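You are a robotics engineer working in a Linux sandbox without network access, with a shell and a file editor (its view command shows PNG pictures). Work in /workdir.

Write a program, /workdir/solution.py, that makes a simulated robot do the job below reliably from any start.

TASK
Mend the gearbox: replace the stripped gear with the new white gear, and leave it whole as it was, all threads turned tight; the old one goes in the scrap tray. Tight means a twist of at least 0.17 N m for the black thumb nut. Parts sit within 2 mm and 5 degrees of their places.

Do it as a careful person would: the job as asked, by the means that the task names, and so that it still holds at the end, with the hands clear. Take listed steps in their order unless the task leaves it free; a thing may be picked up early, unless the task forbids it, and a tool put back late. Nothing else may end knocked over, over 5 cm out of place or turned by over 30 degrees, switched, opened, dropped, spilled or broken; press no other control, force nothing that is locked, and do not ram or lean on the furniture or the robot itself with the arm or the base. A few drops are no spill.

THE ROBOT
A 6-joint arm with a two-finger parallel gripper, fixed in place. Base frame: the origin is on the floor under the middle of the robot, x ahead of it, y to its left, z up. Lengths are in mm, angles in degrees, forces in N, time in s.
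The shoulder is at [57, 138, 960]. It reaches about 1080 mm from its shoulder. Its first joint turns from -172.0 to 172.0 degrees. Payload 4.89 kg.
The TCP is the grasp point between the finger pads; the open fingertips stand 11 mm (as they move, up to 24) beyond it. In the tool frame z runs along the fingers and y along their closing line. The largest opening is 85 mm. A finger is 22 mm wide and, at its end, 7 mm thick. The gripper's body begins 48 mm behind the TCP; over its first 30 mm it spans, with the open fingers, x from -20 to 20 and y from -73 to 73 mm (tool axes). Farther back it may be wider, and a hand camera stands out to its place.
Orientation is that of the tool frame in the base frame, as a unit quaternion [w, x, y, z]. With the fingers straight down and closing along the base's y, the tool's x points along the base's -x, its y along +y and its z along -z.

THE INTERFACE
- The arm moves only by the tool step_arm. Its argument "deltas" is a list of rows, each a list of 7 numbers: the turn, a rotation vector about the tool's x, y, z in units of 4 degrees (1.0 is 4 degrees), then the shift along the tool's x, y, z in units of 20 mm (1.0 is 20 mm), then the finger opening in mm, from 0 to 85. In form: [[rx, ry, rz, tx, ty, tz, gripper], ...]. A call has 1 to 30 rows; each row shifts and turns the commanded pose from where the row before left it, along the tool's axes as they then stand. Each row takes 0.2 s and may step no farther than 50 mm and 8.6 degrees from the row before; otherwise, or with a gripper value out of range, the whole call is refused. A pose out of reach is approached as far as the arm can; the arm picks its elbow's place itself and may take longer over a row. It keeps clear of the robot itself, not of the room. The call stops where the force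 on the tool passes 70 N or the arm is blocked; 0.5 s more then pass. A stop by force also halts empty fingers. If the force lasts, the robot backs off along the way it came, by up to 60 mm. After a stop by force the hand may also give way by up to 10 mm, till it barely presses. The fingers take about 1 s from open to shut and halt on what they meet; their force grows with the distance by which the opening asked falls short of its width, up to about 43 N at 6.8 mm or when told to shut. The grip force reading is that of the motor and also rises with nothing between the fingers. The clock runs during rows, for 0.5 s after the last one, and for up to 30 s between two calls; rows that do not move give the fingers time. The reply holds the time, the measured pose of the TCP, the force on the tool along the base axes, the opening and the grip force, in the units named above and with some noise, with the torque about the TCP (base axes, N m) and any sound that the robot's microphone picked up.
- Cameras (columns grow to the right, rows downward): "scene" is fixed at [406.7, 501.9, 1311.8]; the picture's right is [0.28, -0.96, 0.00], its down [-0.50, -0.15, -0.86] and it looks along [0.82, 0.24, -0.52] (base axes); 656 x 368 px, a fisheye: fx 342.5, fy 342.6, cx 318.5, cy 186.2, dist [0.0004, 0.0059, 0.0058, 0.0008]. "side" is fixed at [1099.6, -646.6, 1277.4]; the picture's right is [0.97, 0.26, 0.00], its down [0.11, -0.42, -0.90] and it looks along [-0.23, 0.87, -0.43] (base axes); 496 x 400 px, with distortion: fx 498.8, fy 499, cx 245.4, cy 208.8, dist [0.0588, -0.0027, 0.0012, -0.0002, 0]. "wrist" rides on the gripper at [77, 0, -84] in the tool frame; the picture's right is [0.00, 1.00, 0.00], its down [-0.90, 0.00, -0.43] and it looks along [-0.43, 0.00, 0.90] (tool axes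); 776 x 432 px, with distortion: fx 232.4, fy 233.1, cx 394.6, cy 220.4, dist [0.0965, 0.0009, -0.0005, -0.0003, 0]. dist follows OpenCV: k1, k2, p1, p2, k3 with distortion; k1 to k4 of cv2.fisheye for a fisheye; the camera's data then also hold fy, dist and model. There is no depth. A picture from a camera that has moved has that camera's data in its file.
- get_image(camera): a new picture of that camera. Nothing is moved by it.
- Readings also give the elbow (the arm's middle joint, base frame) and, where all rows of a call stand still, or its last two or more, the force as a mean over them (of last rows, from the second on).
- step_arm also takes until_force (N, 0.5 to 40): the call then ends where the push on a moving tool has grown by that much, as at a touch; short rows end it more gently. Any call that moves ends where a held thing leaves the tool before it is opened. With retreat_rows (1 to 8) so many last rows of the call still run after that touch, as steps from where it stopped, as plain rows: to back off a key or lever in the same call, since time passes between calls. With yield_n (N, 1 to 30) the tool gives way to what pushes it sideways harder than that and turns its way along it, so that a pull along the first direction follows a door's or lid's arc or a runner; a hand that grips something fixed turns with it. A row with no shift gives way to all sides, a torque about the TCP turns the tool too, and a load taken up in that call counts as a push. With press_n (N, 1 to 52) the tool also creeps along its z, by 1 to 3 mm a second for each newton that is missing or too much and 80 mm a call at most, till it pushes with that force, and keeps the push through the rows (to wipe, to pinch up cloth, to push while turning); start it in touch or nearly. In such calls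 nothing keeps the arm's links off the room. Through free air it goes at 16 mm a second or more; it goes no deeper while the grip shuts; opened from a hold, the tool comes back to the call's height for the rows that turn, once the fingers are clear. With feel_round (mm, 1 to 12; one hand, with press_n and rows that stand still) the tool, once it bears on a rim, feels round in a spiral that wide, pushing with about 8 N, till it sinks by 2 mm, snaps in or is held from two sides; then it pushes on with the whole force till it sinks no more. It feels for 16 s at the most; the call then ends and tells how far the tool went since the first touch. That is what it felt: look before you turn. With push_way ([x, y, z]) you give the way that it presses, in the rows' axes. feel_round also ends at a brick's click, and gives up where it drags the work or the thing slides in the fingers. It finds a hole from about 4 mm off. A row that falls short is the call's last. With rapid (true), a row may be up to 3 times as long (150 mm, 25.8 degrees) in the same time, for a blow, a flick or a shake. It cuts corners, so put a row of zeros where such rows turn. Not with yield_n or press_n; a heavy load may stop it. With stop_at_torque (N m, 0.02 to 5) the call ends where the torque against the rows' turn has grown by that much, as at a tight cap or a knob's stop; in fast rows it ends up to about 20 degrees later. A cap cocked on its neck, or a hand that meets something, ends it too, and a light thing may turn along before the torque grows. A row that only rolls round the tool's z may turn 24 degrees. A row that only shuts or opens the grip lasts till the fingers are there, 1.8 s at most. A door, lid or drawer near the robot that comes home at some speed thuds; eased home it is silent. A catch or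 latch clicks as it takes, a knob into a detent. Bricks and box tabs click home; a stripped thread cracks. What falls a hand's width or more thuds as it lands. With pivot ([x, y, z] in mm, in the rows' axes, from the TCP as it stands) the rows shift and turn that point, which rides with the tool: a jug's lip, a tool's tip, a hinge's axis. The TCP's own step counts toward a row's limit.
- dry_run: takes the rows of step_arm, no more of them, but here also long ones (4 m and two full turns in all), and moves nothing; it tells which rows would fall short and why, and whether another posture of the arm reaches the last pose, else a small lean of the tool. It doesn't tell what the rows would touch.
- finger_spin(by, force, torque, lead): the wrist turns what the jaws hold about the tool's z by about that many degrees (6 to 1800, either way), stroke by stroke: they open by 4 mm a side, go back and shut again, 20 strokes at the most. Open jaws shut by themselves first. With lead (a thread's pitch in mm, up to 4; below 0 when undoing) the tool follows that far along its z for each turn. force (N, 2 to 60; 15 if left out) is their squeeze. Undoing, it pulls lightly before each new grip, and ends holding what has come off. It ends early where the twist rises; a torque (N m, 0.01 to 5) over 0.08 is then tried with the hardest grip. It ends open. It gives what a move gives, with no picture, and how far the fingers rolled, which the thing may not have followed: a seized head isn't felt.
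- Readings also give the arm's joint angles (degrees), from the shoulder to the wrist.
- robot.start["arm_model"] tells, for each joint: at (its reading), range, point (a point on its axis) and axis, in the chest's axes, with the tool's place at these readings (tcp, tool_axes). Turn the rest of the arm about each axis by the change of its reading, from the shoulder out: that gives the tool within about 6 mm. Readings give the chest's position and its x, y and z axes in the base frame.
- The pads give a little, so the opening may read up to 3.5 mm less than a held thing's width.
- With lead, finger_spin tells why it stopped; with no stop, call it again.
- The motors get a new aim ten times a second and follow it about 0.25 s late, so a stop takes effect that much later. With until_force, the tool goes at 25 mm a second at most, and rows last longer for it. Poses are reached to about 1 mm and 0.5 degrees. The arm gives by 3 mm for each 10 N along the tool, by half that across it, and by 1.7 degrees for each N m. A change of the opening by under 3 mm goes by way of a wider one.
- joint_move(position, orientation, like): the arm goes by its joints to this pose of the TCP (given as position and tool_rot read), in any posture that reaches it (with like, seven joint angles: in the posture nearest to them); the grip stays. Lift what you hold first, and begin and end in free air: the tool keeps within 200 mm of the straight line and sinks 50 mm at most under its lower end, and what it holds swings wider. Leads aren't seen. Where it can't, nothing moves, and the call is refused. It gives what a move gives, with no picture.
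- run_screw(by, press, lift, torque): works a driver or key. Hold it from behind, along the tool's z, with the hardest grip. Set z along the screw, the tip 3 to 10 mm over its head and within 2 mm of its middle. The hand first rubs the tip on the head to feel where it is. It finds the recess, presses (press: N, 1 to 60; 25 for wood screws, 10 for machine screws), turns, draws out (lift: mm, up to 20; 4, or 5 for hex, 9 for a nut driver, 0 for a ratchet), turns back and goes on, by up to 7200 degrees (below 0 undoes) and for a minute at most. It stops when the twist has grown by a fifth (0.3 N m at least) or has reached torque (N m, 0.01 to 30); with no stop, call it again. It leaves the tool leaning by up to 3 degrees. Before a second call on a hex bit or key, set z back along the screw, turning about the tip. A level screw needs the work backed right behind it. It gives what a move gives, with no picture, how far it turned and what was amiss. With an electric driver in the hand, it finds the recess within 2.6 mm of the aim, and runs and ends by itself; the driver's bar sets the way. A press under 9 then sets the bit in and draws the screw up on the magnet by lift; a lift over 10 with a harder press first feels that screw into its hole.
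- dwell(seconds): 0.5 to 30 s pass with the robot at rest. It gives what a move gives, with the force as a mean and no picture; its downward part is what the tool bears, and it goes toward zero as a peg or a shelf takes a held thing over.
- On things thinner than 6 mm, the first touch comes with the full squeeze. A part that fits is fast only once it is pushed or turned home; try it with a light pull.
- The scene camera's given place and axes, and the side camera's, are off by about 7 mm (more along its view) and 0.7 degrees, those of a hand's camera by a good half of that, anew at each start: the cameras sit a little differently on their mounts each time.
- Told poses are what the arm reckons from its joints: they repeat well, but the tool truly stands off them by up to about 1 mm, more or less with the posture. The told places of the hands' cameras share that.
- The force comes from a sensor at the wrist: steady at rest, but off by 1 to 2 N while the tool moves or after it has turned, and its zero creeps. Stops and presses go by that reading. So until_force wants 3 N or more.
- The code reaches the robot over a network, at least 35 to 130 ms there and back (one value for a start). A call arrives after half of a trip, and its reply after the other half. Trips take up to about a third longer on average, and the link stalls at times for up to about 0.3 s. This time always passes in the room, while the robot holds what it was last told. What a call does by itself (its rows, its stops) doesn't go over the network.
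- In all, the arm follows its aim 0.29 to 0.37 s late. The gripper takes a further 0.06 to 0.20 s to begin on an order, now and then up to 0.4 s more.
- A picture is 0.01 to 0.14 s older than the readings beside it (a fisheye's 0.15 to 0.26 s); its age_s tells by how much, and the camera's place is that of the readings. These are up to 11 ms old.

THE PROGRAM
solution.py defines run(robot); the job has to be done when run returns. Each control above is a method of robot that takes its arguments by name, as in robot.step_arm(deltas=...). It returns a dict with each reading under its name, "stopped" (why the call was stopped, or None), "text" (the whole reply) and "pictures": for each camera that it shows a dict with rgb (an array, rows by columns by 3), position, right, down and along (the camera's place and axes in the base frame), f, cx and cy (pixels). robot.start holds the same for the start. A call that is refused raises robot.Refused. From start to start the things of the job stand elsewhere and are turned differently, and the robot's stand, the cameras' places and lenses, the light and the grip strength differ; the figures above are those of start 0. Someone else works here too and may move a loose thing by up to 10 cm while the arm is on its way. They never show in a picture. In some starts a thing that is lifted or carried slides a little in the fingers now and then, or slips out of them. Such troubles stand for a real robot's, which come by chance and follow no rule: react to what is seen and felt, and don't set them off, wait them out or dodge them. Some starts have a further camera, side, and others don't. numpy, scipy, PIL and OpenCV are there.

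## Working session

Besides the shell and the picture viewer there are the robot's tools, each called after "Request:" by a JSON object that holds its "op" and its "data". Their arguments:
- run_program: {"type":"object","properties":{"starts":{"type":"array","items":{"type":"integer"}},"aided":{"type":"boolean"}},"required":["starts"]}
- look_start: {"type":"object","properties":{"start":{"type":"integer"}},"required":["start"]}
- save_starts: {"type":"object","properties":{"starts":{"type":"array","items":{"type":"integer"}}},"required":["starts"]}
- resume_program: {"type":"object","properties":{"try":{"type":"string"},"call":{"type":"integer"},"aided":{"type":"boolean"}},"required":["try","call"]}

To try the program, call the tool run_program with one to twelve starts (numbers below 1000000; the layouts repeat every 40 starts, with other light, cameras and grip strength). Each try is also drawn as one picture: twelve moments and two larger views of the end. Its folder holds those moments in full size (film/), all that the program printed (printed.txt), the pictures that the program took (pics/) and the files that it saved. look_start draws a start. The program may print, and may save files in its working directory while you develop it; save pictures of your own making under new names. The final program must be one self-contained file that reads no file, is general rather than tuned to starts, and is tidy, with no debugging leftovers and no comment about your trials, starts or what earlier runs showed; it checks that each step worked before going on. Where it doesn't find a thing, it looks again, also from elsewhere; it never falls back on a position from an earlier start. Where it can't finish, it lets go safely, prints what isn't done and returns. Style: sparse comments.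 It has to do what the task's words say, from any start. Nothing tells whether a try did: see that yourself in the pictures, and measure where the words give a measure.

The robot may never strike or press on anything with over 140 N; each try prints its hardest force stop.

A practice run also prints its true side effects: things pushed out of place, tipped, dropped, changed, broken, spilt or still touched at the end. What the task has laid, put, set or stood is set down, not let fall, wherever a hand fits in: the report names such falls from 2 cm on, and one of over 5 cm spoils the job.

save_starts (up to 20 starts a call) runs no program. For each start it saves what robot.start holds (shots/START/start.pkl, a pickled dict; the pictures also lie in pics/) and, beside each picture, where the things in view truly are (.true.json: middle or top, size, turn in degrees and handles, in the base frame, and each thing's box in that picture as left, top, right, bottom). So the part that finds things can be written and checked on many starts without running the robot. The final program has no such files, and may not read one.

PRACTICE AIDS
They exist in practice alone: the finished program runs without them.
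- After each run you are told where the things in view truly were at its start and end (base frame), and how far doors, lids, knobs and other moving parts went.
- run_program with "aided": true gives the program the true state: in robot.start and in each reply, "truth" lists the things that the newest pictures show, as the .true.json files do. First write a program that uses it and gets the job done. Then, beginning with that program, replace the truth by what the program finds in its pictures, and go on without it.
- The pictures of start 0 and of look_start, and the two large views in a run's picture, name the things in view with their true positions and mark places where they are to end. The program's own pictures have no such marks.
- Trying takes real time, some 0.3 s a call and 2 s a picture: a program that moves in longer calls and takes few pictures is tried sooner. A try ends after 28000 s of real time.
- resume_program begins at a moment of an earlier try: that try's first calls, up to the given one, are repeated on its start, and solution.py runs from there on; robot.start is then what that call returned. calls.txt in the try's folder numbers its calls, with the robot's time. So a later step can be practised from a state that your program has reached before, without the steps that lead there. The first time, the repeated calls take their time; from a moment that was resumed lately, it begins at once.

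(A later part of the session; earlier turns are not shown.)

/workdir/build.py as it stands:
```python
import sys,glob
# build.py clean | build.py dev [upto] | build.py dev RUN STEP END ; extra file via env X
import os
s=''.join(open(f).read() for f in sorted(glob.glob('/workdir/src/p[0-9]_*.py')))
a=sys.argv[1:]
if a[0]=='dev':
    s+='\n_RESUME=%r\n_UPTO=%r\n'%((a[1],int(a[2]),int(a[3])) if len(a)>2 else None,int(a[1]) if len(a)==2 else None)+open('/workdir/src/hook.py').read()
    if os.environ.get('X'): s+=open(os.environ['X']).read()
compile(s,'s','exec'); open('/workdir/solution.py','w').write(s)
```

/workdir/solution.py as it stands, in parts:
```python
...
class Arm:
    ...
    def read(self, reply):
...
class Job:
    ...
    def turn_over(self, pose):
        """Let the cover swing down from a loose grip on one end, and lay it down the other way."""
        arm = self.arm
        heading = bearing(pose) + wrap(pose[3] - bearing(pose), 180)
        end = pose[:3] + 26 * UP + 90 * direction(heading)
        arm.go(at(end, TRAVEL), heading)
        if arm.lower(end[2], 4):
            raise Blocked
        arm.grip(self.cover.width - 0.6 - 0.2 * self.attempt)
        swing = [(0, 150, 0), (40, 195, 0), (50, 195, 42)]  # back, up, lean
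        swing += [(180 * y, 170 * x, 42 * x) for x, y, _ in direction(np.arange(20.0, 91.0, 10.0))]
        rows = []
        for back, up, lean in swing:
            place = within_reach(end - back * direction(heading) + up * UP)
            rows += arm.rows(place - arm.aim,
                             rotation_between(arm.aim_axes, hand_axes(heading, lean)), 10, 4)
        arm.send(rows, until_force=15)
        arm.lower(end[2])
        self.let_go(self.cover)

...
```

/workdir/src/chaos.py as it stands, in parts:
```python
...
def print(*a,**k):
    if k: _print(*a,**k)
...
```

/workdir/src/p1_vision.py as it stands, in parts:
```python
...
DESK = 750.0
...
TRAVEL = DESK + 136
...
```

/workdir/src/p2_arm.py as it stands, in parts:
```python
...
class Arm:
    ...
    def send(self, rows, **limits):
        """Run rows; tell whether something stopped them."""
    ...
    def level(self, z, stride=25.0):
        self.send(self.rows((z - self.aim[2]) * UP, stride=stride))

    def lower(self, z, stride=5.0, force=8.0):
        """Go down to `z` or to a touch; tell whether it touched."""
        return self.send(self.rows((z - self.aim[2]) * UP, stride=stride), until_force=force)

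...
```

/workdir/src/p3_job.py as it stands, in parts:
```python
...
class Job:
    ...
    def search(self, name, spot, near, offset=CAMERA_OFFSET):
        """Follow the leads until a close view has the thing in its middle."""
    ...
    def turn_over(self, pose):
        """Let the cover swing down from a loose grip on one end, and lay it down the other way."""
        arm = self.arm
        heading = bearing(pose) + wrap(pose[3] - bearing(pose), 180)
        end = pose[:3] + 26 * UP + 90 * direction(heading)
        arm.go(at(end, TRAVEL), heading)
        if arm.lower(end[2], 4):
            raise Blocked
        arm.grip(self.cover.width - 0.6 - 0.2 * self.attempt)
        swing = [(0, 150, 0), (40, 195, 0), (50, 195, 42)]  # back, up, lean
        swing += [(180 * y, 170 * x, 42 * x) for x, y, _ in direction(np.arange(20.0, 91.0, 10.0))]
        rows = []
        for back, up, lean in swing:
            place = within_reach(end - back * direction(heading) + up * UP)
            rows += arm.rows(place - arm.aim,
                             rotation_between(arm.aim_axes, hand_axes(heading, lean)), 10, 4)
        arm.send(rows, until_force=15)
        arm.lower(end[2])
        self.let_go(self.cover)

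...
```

```bash
cd /workdir && python - <<'E'
import sys; sys.path.insert(0,'/workdir'); from ed import *
rep(J,'np.arange(20.0, 91.0, 10.0)','np.arange(20.0, 81.0, 10.0)','''        arm.send(rows, until_force=15)
        arm.lower(end[2])
''','''        arm.send(rows, until_force=10)
        arm.lower(end[2], 3, 5)
''')
E
cat > /tmp/x3.py <<'E'

_transfer=Job.transfer
def _transfer3(s,part,put):
    _transfer(s,part,put)
    if part is s.cover and put==s.park:
        s.arm.jaws=42.0; s.attempt=1
        _,pose=s.search('cover',partial(s.spot_part,part),part.pose,40)
        pose[2]=DESK-2.5
        try: s.turn_over(pose)
        except Lost:
            s.arm.level(TRAVEL); pose[2]+=1; s.turn_over(pose)
        def gone(p):
            del s.pick_up; raise Lost
        s.pick_up=gone
        _transfer(s,part,put)
Job.transfer=_transfer3
E
X=/tmp/x3.py python build.py dev 4
```

```text
(no output)
```

Request:
{"op": "run_program", "data": {"starts": [1,6,13,22], "aided": true}}

```text
start 1: the program ran to its end; ended at 498 s after 243 calls; force stops 0; side effects: none; picture: runs/046_start1/film.png
truly, at the start (base frame, mm): gearbox frame middle [619.0, 412.0, 788.0], turned -70.0 degrees; gearbox cover middle [619.0, 412.0, 824.0], turned -70.0 degrees; white gear middle [518.0, 615.0, 768.0], turned 33.0 degrees; blue gear middle [623.0, 401.0, 805.0], turned -70.0 degrees; green gear middle [635.0, 369.0, 809.0], turned -70.0 degrees; black thumb nut middle [590.0, 492.0, 826.0], turned -70.0 degrees; black thumb nut middle [648.0, 332.0, 826.0], turned -70.0 degrees; stripped gear middle [613.0, 434.0, 801.0], turned -70.0 degrees; tray scrap top [789.0, 280.0, 754.0], turned -44.0 degrees; spares tray middle [480.0, 602.0, 754.0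], turned -27.0 degrees
truly, at the end (base frame, mm): gearbox frame middle [619.0, 412.0, 788.0], turned -70.0 degrees; gearbox cover middle [717.0, 508.0, 757.0], turned -100.0 degrees; white gear middle [518.0, 615.0, 768.0], turned 33.0 degrees; blue gear middle [623.0, 401.0, 805.0], turned -70.0 degrees; green gear middle [635.0, 369.0, 809.0], turned -70.0 degrees; black thumb nut middle [602.0, 570.0, 756.0], turned -149.0 degrees; black thumb nut middle [756.0, 398.0, 756.0], turned -122.0 degrees; stripped gear middle [613.0, 434.0, 801.0], turned -70.0 degrees; tray scrap top [789.0, 280.0, 754.0], turned -44.0 degrees; white queen middle [804.0, 604.0, 772.0], turned -33.0 degrees; white king middle [815.0, 593.0, 773.0], turned -45.0 degrees; white bishop middle [794.0, 615.0, 771.0], turned -16.0 degrees; white bishop middle [827.0, 582.0, 771.0], turned -19.0 degrees; white knight middle [782.0, 625.0, 770.0], turned 59.0 degrees; white knight middle [838.0, 571.0, 770.0], turned 49.0 degrees; white rook middle [772.0, 636.0, 770.0], turned -16.0 degrees
truly, parts that move: carton lid turns from 0 (shut) to 150 (open) degrees: -0 at the start, -0 to -0 on the way, -0 at the end; clock start and pause key slides from 0 (shut) to 2 (open) mm: -0 at the start, -0 to -0 on the way, -0 at the end; clock lever turns from -4 (shut) to 4 (open) degrees: 3.5 at the start, 3.5 to 3.5 on the way, 3.5 at the end
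187 Lost @pick_up:1165 (cover)
212 Lost @pick_up:1182 (cover)
end 243 498.4

start 6: the program ran to its end; ended at 400 s after 191 calls; force stops 0; side effects: none; picture: runs/046_start6/film.png
truly, at the start (base frame, mm): gearbox frame middle [688.0, 399.0, 788.0], turned -101.0 degrees; gearbox cover middle [688.0, 399.0, 824.0], turned -101.0 degrees; white gear middle [548.0, 595.0, 768.0], turned 126.0 degrees; blue gear middle [686.0, 388.0, 805.0], turned -101.0 degrees; green gear middle [680.0, 354.0, 809.0], turned -101.0 degrees; black thumb nut middle [705.0, 483.0, 826.0], turned -101.0 degrees; black thumb nut middle [672.0, 316.0, 826.0], turned -101.0 degrees; stripped gear middle [695.0, 422.0, 801.0], turned -101.0 degrees; tray scrap top [806.0, 252.0, 754.0], turned 19.0 degrees
truly, at the end (base frame, mm): gearbox frame middle [688.0, 399.0, 788.0], turned -101.0 degrees; gearbox cover middle [406.0, 658.0, 757.0], turned -100.0 degrees; white gear middle [548.0, 595.0, 768.0], turned 126.0 degrees; blue gear middle [686.0, 388.0, 805.0], turned -101.0 degrees; green gear middle [679.0, 355.0, 809.0], turned -101.0 degrees; black thumb nut middle [603.0, 447.0, 756.0], turned -129.0 degrees; black thumb nut middle [547.0, 418.0, 756.0], turned 167.0 degrees; stripped gear middle [694.0, 422.0, 801.0], turned -101.0 degrees; tray scrap top [806.0, 252.0, 754.0], turned 19.0 degrees; spares tray middle [560.0, 567.0, 754.0], turned -61.0 degrees; mug middle [459.0, 898.0, 797.0], turned 155.0 degrees; carton lid middle [724.0, 830.0, 833.0], turned to -0.0 degrees (shut 0.0, open 150.0); white carton middle [720.0, 834.0, 791.0], turned -45.0 degrees
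truly, parts that move: carton lid turns from 0 (shut) to 150 (open) degrees: -0 at the start, -0 to -0 on the way, -0 at the end; far chessboard half turns from 180 (shut) to 0 (open) degrees: -0 at the start, -0 to -0 on the way, -0 at the end
end 191 399.5

start 13: the program ran to its end; ended at 413 s after 202 calls; force stops 0; side effects: none; picture: runs/046_start13/film.png
truly, at the start (base frame, mm): gearbox frame middle [661.0, 419.0, 788.0], turned -53.0 degrees; gearbox cover middle [661.0, 419.0, 824.0], turned -53.0 degrees; white gear middle [460.0, 661.0, 768.0], turned -96.0 degrees; blue gear middle [667.0, 410.0, 805.0], turned -53.0 degrees; green gear middle [688.0, 383.0, 809.0], turned -53.0 degrees; black thumb nut middle [610.0, 487.0, 826.0], turned -53.0 degrees; black thumb nut middle [712.0, 351.0, 826.0], turned -53.0 degrees; stripped gear middle [648.0, 439.0, 801.0], turned -53.0 degrees; tray scrap top [798.0, 256.0, 754.0], turned -50.0 degrees; spares tray middle [502.0, 655.0, 754.0], turned -46.0 degrees
truly, at the end (base frame, mm): gearbox frame middle [660.0, 419.0, 788.0], turned -53.0 degrees; gearbox cover middle [720.0, 551.0, 757.0], turned -23.0 degrees; white gear middle [460.0, 661.0, 768.0], turned -96.0 degrees; blue gear middle [667.0, 410.0, 805.0], turned -53.0 degrees; green gear middle [688.0, 382.0, 809.0], turned -53.0 degrees; black thumb nut middle [580.0, 559.0, 756.0], turned -112.0 degrees; black thumb nut middle [784.0, 447.0, 756.0], turned -144.0 degrees; stripped gear middle [648.0, 439.0, 801.0], turned -53.0 degrees; tray scrap top [798.0, 256.0, 754.0], turned -50.0 degrees; white rook middle [808.0, 601.0, 770.0], turned -16.0 degrees; white knight middle [818.0, 589.0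, 770.0], turned 59.0 degrees; white pawn middle [818.0, 613.0, 768.0], turned -52.0 degrees; white pawn middle [830.0, 601.0, 768.0], turned -46.0 degrees; white pawn middle [840.0, 591.0, 768.0], turned -19.0 degrees; folding chessboard middle [860.0, 577.0, 755.0], turned -45.0 degrees; white knight middle [873.0, 535.0, 770.0], turned 49.0 degrees
truly, parts that move: carton lid turns from 0 (shut) to 150 (open) degrees: -0 at the start, -0 to -0 on the way, -0 at the end; far chessboard half turns from 180 (shut) to 0 (open) degrees: -0 at the start, -0 to -0 on the way, -0 at the end
end 202 412.8

start 22: the program ran to its end; ended at 450 s after 215 calls; force stops 0; side effects: none; picture: runs/046_start22/film.png
truly, at the start (base frame, mm): gearbox frame middle [726.0, 438.0, 788.0], turned -50.0 degrees; gearbox cover middle [726.0, 438.0, 824.0], turned -50.0 degrees; white gear middle [454.0, 653.0, 768.0], turned 0.0 degrees; blue gear middle [734.0, 430.0, 805.0], turned -50.0 degrees; green gear middle [756.0, 403.0, 809.0], turned -50.0 degrees; black thumb nut middle [672.0, 504.0, 826.0], turned -50.0 degrees; black thumb nut middle [781.0, 373.0, 826.0], turned -50.0 degrees; stripped gear middle [713.0, 458.0, 801.0], turned -50.0 degrees; tray scrap top [844.0, 265.0, 754.0], turned -51.0 degrees
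truly, at the end (base frame, mm): gearbox frame middle [726.0, 438.0, 788.0], turned -50.0 degrees; gearbox cover middle [367.0, 708.0, 757.0], turned -81.0 degrees; white gear middle [454.0, 653.0, 768.0], turned 0.0 degrees; blue gear middle [734.0, 430.0, 805.0], turned -50.0 degrees; green gear middle [756.0, 403.0, 809.0], turned -50.0 degrees; black thumb nut middle [618.0, 558.0, 756.0], turned -89.0 degrees; black thumb nut middle [577.0, 465.0, 756.0], turned -155.0 degrees; stripped gear middle [713.0, 457.0, 801.0], turned -50.0 degrees; tray scrap top [844.0, 265.0, 754.0], turned -51.0 degrees; spares tray middle [510.0, 652.0, 754.0], turned -57.0 degrees; mug middle [460.0, 969.0, 797.0], turned 155.0 degrees; carton lid middle [724.0, 900.0, 833.0], turned to -0.0 degrees (shut 0.0, open 150.0); white carton middle [720.0, 904.0, 791.0], turned -45.0 degrees
truly, parts that move: carton lid turns from 0 (shut) to 150 (open) degrees: -0 at the start, -0 to -0 on the way, -0 at the end; far chessboard half turns from 180 (shut) to 0 (open) degrees: -0 at the start, -0 to -0 on the way, -0 at the end
184 Lost @pick_up:1165 (cover)
end 215 450.1
```

```bash
cd /workdir && for s in 1 6 13 22; do echo "== $s"; awk '/> turn_over/{f=1} f' runs/046_start$s/log.txt | grep -E "turn_over|TRUE gearbox cover|!!|\. lower|\. grip" | sed 's/  */ /g' | cut -c1-170 | head -32; done
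```

```text
== 1
163 326 > turn_over [715.76 508.23 747.5 260.35]
165 337 . lower 29 (730.50 597.00 773.30) q6 -47.10 F [-0.4, -0.4, 0.8] T [0.04, -0.05, 0.0] o 41.90 0.00 
166 338 . grip 1 (730.50 597.00 773.40) q6 -47.10 F [-0.48, -0.27, 0.74] T [0.02, -0.09, -0.01] o 25.90 3.80 
167 348 . turn_over 30 (721.90 550.10 968.70) q6 -52.30 F [2.1, 0.5, -0.3] T [-0.04, 0.27, 0.13] o 25.90 2.90 
168 358 . turn_over 29 (700.20 421.90 802.90) q6 -58.70 F [-1.5, -0.1, -1.0] T [0.04, -0.19, 0.02] o 25.90 3.50 
169 361 . lower 10 (700.60 421.70 774.50) q6 -58.70 F [0.5, 0.0, 1.1] T [0.03, -0.03, 0.0] o 25.90 3.00 row 10: the force on the tool changed by as much 
170 363 . grip 1 (700.60 421.70 774.50) q6 -58.70 F [0.11, 0.05, 1.03] T [-0.05, -0.03, -0.01] o 40.00 0.00 
172 366 . grip 1 (699.80 422.20 885.90) q6 -58.60 F [0.05, -0.39, 0.39] T [0.05, -0.05, -0.04] o 44.20 0.10 
175 369 TRUE gearbox cover (715.0, 505.0, 750.0, 80.0, 180)
179 376 > turn_over [715.09 505.49 750.01 80.12 180. 0. ]
181 386 . lower 28 (729.90 594.30 775.60) q6 -47.00 F [0.2, -0.3, -0.1] T [0.05, 0.02, 0.02] o 41.60 0.10 
182 388 . grip 1 (729.90 594.30 775.80) q6 -47.00 F [0.01, 0.05, -0.21] T [-0.06, 0.01, 0.02] o 25.90 3.10 
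183 398 . turn_over 30 (721.20 547.90 971.40) q6 -52.40 F [1.2, 0.1, 0.6] T [-0.07, 0.21, 0.03] o 25.90 3.70 
184 408 . turn_over 29 (700.00 419.60 805.60) q6 -59.00 F [-1.2, -0.7, -1.3] T [0.12, -0.2, 0.02] o 25.00 0.00 
185 411 . lower 10 (700.00 419.20 777.20) q6 -59.00 F [-0.5, 0.3, 1.3] T [-0.05, -0.09, -0.02] o 25.00 0.10 row 10: the force on the tool changed by as much 
186 413 . grip 1 (700.00 419.20 777.20) q6 -59.00 F [-0.46, 0.28, 0.27] T [-0.02, -0.13, -0.03] o 40.00 0.10 
187 414 !! Lost @pick_up:1165 (cover)
188 416 . grip 1 (700.20 419.20 886.20) q6 -59.00 F [-0.14, 0.21, 0.68] T [-0.03, -0.06, -0.04] o 43.50 0.10 
191 419 TRUE gearbox cover (716.0, 500.0, 750.0, -98.0, 0)
197 432 . lower 16 (716.10 500.40 794.30) q6 126.50 F [0.7, 0.4, -0.6] T [-0.08, 0.1, -0.01] o 41.90 0.10 
209 446 . lower 6 (715.50 500.70 776.60) q6 126.00 F [-0.2, 0.1, -0.1] T [0.0, -0.02, 0.0] o 41.90 0.00 
210 447 . grip 1 (715.40 500.60 776.70) q6 126.00 F [-0.75, 0.4, -0.12] T [-0.01, -0.21, -0.02] o 25.90 38.80 
211 447 TRUE gearbox cover (715.0, 500.0, 750.0, -98.0, 0)
212 449 !! Lost @pick_up:1182 (cover)
213 451 . grip 1 (715.10 500.60 886.00) q6 126.00 F [-0.36, 0.6, -0.4] T [-0.09, -0.09, -0.01] o 40.00 0.10 
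216 454 TRUE gearbox cover (723.0, 498.0, 750.0, -99.0, 0)
222 468 . lower 16 (724.20 498.50 794.00) q6 126.60 F [-0.1, -0.1, 0.2] T [-0.01, -0.02, -0.01] o 41.90 0.00 
234 482 . lower 7 (723.20 498.00 776.50) q6 126.60 F [0.6, -0.1, -0.1] T [0.01, 0.11, 0.02] o 41.90 0.10 
235 483 . grip 1 (723.30 498.10 776.60) q6 126.60 F [0.43, 0.07, 0.1] T [-0.33, 0.09, -0.03] o 25.90 38.50 
236 483 TRUE gearbox cover (724.0, 498.0, 750.0, -99.0, 0)
239 492 . lower 21 (716.00 508.00 784.50) q6 128.50 F [-0.3, 0.3, 0.3] T [-0.07, -0.03, 0.02] o 25.90 39.00 
240 494 . lower 17 (716.50 508.20 776.50) q6 128.50 F [-0.1, -0.4, -0.2] T [0.07, -0.04, 0.0] o 25.90 38.80 row 11: the force on the tool changed by as much 
== 6
157 320 > turn_over [404.61 658.19 747.5 259.28]
159 330 . lower 29 (421.40 746.90 773.40) q6 -24.20 F [0.0, 0.5, 0.7] T [-0.05, 0.01, 0.0] o 41.90 0.00 
160 332 . grip 1 (421.50 746.90 773.50) q6 -24.20 F [0.17, 0.57, 0.58] T [-0.13, -0.01, 0.0] o 25.90 4.10 
161 342 . turn_over 30 (413.20 702.20 968.80) q6 -26.90 F [0.8, -2.0, -1.6] T [0.39, 0.1, 0.09] o 25.00 0.10 
162 352 . turn_over 30 (388.60 573.10 803.20) q6 -32.00 F [-0.7, 1.0, 0.9] T [-0.2, -0.12, -0.02] o 25.00 0.10 
163 355 . lower 10 (388.70 573.20 774.90) q6 -32.00 F [1.1, 0.9, 0.3] T [-0.16, 0.19, 0.04] o 25.90 4.00 row 10: the force on the tool changed by as much 
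164 357 . grip 1 (388.60 572.50 775.00) q6 -32.00 F [1.07, 0.67, 0.28] T [-0.09, 0.18, 0.04] o 39.70 0.00 
166 360 . grip 1 (388.60 573.20 886.10) q6 -32.00 F [0.42, 0.46, 0.01] T [-0.1, 0.07, 0.0] o 43.50 0.00 
169 363 TRUE gearbox cover (406.0, 659.0, 750.0, -101.0, 0)
175 375 . lower 16 (404.00 659.20 794.60) q6 153.00 F [0.4, 0.6, -0.5] T [-0.09, 0.06, 0.0] o 41.90 0.00 
182 383 . lower 7 (405.30 658.40 776.20) q6 152.90 F [0.2, -0.4, 0.1] T [0.06, 0.03, 0.01] o 41.90 0.10 
183 384 . grip 1 (405.20 658.40 776.20) q6 152.90 F [0.17, -0.51, 0.11] T [0.13, 0.03, 0.01] o 25.90 43.80 
187 393 . lower 21 (405.60 657.50 784.50) q6 152.30 F [0.3, 0.0, -0.3] T [0.0, 0.03, 0.0] o 25.90 44.00 
188 396 . lower 17 (405.60 657.70 776.30) q6 152.30 F [-0.5, 0.1, 0.5] T [0.04, -0.11, -0.01] o 25.90 44.00 row 11: the force on the tool changed by as much 
189 397 . grip 1 (405.60 657.60 776.30) q6 152.30 F [-0.4, -0.12, 0.29] T [0.0, -0.03, 0.0] o 39.70 0.10 
== 13
163 325 > turn_over [703.09 570.39 747.5 321.5 ]
165 334 . lower 29 (772.90 514.50 773.30) q6 65.50 F [0.2, -0.2, 0.7] T [0.05, 0.01, -0.02] o 42.00 0.10 
166 335 . grip 1 (772.90 514.40 773.50) q6 65.50 F [0.28, -0.21, 0.7] T [0.07, 0.05, -0.03] o 26.00 3.10 
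167 346 . turn_over 30 (734.60 540.50 968.80) q6 73.50 F [0.9, -0.9, -0.2] T [0.09, 0.16, 0.0] o 25.30 0.10 
168 356 . turn_over 30 (637.00 622.80 812.80) q6 79.10 F [-0.2, -0.2, 2.3] T [0.0, -0.09, -0.02] o 25.30 0.00 row 30: the force on the tool changed by as much 
169 357 . lower 14 (637.20 622.40 812.80) q6 78.70 F [0.0, 0.0, 1.2] T [-0.02, -0.04, -0.02] o 24.90 0.10 row 3: the force on the tool changed by as much a 
170 358 . grip 1 (637.20 622.30 812.80) q6 78.70 F [-0.26, -0.12, 0.09] T [0.01, -0.07, 0.0] o 40.10 0.10 
172 361 . grip 1 (636.20 622.50 885.50) q6 78.90 F [0.17, -0.36, -0.54] T [0.06, 0.01, -0.03] o 44.10 0.10 
175 364 TRUE gearbox cover (820.0, 478.0, 750.0, -36.0, 5)
185 386 . lower 16 (820.00 476.50 795.70) q6 60.30 F [-0.1, 0.0, 0.9] T [0.0, 0.01, -0.02] o 42.00 0.10 
193 395 . lower 6 (819.50 477.50 777.90) q6 60.30 F [0.5, 0.1, 0.4] T [-0.02, 0.07, -0.01] o 42.00 0.10 
194 397 . grip 1 (819.70 477.60 778.40) q6 60.30 F [0.17, 0.05, 0.44] T [-0.02, 0.04, 0.0] o 26.00 33.70 
198 406 . lower 21 (720.00 551.00 785.40) q6 54.50 F [-0.6, -0.2, 0.2] T [0.05, -0.08, -0.01] o 26.00 33.70 
199 409 . lower 17 (719.80 550.80 775.70) q6 54.40 F [0.7, -0.2, -1.1] T [0.01, 0.1, 0.0] o 26.00 33.50 row 12: the force on the tool changed by as much 
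200 410 . grip 1 (719.80 550.90 775.80) q6 54.40 F [0.42, -0.53, -0.58] T [0.05, 0.06, 0.0] o 40.50 0.00 
== 22
158 319 > turn_over [366.68 708.77 747.5 279.66]
160 329 . lower 29 (351.60 797.60 773.20) q6 -38.80 F [0.4, 0.1, 0.6] T [-0.01, 0.07, 0.0] o 42.00 0.10 
161 330 . grip 1 (352.30 797.60 774.10) q6 -38.80 F [1.12, 0.52, 1.91] T [0.01, 0.0, 0.01] o 26.00 3.80 
162 340 . turn_over 30 (359.50 751.50 968.30) q6 -43.30 F [0.4, -1.9, -1.8] T [0.34, 0.03, 0.02] o 26.00 2.80 
163 351 . turn_over 30 (380.30 623.00 803.00) q6 -49.60 F [-0.4, 1.6, 1.2] T [-0.27, -0.07, -0.02] o 26.00 3.10 
164 353 . lower 10 (380.30 622.90 782.40) q6 -49.60 F [0.0, -0.3, -0.9] T [0.01, -0.01, -0.02] o 26.00 2.70 row 10: the force on the tool changed by as much 
165 354 . grip 1 (380.40 623.00 782.30) q6 -49.60 F [0.24, -0.19, -0.44] T [0.01, 0.03, -0.02] o 40.90 0.00 
167 357 . grip 1 (380.20 622.60 885.50) q6 -49.60 F [-0.02, 0.05, -0.76] T [0.01, 0.01, -0.02] o 44.80 0.10 
170 360 TRUE gearbox cover (369.0, 688.0, 750.0, 100.0, 180)
176 368 > turn_over [369.55 688.14 750. 99.34 180. 0. ]
178 377 . lower 28 (354.50 776.80 775.20) q6 -39.30 F [0.1, 0.2, 0.2] T [-0.04, 0.02, 0.02] o 42.00 0.00 
179 378 . grip 1 (354.50 776.80 775.40) q6 -39.30 F [0.05, 0.12, 0.26] T [-0.01, 0.02, 0.02] o 25.60 2.20 
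180 389 . turn_over 30 (362.70 730.60 971.40) q6 -44.20 F [0.2, -2.4, -1.7] T [0.41, 0.02, -0.02] o 26.00 2.30 
181 399 . turn_over 29 (385.00 602.20 806.00) q6 -51.10 F [-0.3, 2.4, 0.9] T [-0.39, -0.05, 0.01] o 25.30 0.10 
182 402 . lower 10 (385.10 602.10 778.10) q6 -51.10 F [-0.5, -0.7, 0.8] T [0.07, -0.01, 0.01] o 25.30 0.40 row 10: the force on the tool changed by as much 
183 403 . grip 1 (385.10 602.10 778.10) q6 -51.10 F [-0.19, -0.4, 0.26] T [0.05, -0.03, 0.0] o 40.10 0.10 
184 405 !! Lost @pick_up:1165 (cover)
185 406 . grip 1 (384.40 601.60 885.70) q6 -51.10 F [0.21, -0.55, -0.24] T [0.08, -0.01, -0.02] o 44.10 0.00 
188 409 TRUE gearbox cover (370.0, 679.0, 750.0, -81.0, 0)
194 421 . lower 16 (369.60 679.20 793.70) q6 137.20 F [0.3, 0.0, 0.3] T [0.0, 0.04, -0.01] o 42.40 0.10 
206 434 . lower 7 (369.80 680.20 775.90) q6 136.70 F [0.1, 0.3, 0.6] T [-0.04, 0.0, 0.02] o 42.40 0.00 
207 436 . grip 1 (369.80 680.10 776.00) q6 136.70 F [0.15, 0.06, 0.48] T [-0.08, 0.06, 0.0] o 26.00 41.10 
211 444 . lower 21 (366.30 708.30 783.80) q6 137.20 F [-0.4, 0.6, -0.1] T [-0.07, -0.05, -0.01] o 26.00 41.70 
212 446 . lower 17 (366.40 708.30 776.30) q6 137.20 F [0.3, -0.4, -0.5] T [-0.01, 0.07, 0.04] o 26.00 41.40 row 10: the force on the tool changed by as much 
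213 447 . grip 1 (366.40 708.30 776.30) q6 137.20 F [0.24, -0.38, -0.57] T [0.06, 0.02, 0.03] o 40.10 0.00 
```

```bash
cd /workdir && python - <<'E'
import sys; sys.path.insert(0,'/workdir'); from ed import *
rep(J,'self.cover.width - 0.6 - 0.2 * self.attempt','self.cover.width - 0.8')
E
python build.py clean && cp solution.py final_candidate_2.py && wc -l solution.py && awk 'length>100' solution.py; python -m pyflakes solution.py 2>&1 | head; python - <<'E'
import ast,re,collections
s=open('/workdir/solution.py').read(); t=ast.parse(s)
names=[n.name for n in ast.walk(t) if isinstance(n,(ast.FunctionDef,ast.ClassDef))]+[x.id for n in t.body if isinstance(n,ast.Assign) for tt in n.targets for x in ast.walk(tt) if isinstance(x,ast.Name)]
print([n for n in names if len(re.findall(r'\b%s\b'%n,s))<2])
print(re.findall(r'#.*',s)); print(re.findall(r'.*(?:print|open)\(.*',s))
E
diff final_candidate_1.py solution.py
```

```text
1408 solution.py
python3.13: No module named pyflakes
['run']
['# bearing, distance', '# Geometry', '# Shapes. An edge is a row of: place, outward normal, colour change outward, wall height.', '# Pictures', '# The arm', '# The desk', '# Overexposed desk counts where it runs on from the orange without an edge.', '# The job', '# Choosing where to stand', "# A gear is taken so that its pinion's teeth end up where they were.", '# Looking', '# Taking', '# Shutting the fingers sets the last of the roll right.', '# back, up, lean', '# Putting', '# The whole']
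['    def is_open(self, point):', '                     for score, pose in spot(view, centre, 280) if self.desk.is_open(pose)]', '        print(f"Stopped: {trouble}. Not done: " + "; ".join(step[0] for step in steps))', '        print(f"The hand couldn\'t be lifted clear: {trouble}.")']
178a179,183
> OVERTURNED_COVER = Shape(
>     [rectangle((-96, 96), (-13, 13), 14, (10, 3), -BLUE)],
>     [rectangle((-96, 96), (-13, 13), 14, (24, 6), ANY, np.inf)]
>     + [circle(u, 14, 2.75, 12, ANY) for u in STUDS],
>     yaws=np.arange(0.0, 180.0, 2.0))
769,770c774,775
<         on_mat = self.desk.value(self.desk.bare, places) == 0
<         places[on_mat, 2] += TRAY_FLOOR
---
>         in_spares = self.desk.value(self.desk.bare, places) == 0
>         places[in_spares, 2] += TRAY_FLOOR
772c777
<         cost += 600 * on_mat * (part is not self.white)
---
>         cost += 600 * in_spares * (part is not self.white)
845a851,859
>     def spot_either_side(self, view, centre, radius):
>         """The cover, also where it lies overturned and shows no red mark."""
>         yield from self.spot_part(self.cover, view, centre, radius)
>         for rough, pose in scan(view, OVERTURNED_COVER, at(centre, DESK), radius):
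>             pose, score = fit([view], OVERTURNED_COVER, pose, (9, 9, 2, 9))
>             marks = {colour_name(view, to_world(pose, (u, 0, 14)), 4) for u in (-63, 63)}
>             if rough > 0.45 and score > 0.72 and marks == {"grey"}:
>                 yield score, np.r_[pose, 180, 0]
> 
968c982
<                 if score > 0.7:
---
>                 if score > 0.7 and colour_name(view, to_world(pose, (-63, 0, 3)), 3) != "grey":
1077a1092,1111
>     def turn_over(self, pose):
>         """Let the cover swing down from a loose grip on one end, and lay it down the other way."""
>         arm = self.arm
>         heading = bearing(pose) + wrap(pose[3] - bearing(pose), 180)
>         end = pose[:3] + 26 * UP + 90 * direction(heading)
>         arm.go(at(end, TRAVEL), heading)
>         if arm.lower(end[2], 4):
>             raise Blocked
>         arm.grip(self.cover.width - 0.8)
>         swing = [(0, 150, 0), (40, 195, 0), (50, 195, 42)]  # back, up, lean
>         swing += [(180 * y, 170 * x, 42 * x) for x, y, _ in direction(np.arange(20.0, 81.0, 10.0))]
>         rows = []
>         for back, up, lean in swing:
>             place = within_reach(end - back * direction(heading) + up * UP)
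>             rows += arm.rows(place - arm.aim,
>                              rotation_between(arm.aim_axes, hand_axes(heading, lean)), 10, 4)
>         arm.send(rows, until_force=10)
>         arm.lower(end[2], 3, 5)
>         self.let_go(self.cover)
> 
1119,1121c1153,1158
<         if part is self.cover and self.attempt and self.retrieve_cover():
<             raise Askew
<         view, pose = self.search(part.name, partial(self.spot_part, part), part.pose,
---
>         spot = partial(self.spot_part, part)
>         if part is self.cover and self.attempt:
>             spot = self.spot_either_side
>             if self.retrieve_cover():
>                 raise Askew
>         view, pose = self.search(part.name, spot, part.pose,
1125c1162,1165
<         part.pose = pose
---
>         part.pose = pose[:4]
>         if axes_of(pose)[2, 2] < 0:
>             self.turn_over(pose)
>             raise Lost
1363c1403
<     except (Stuck, robot.Refused) as trouble:
---
>     except (Stuck, robot.Refused, ValueError, cv2.error) as trouble:
```

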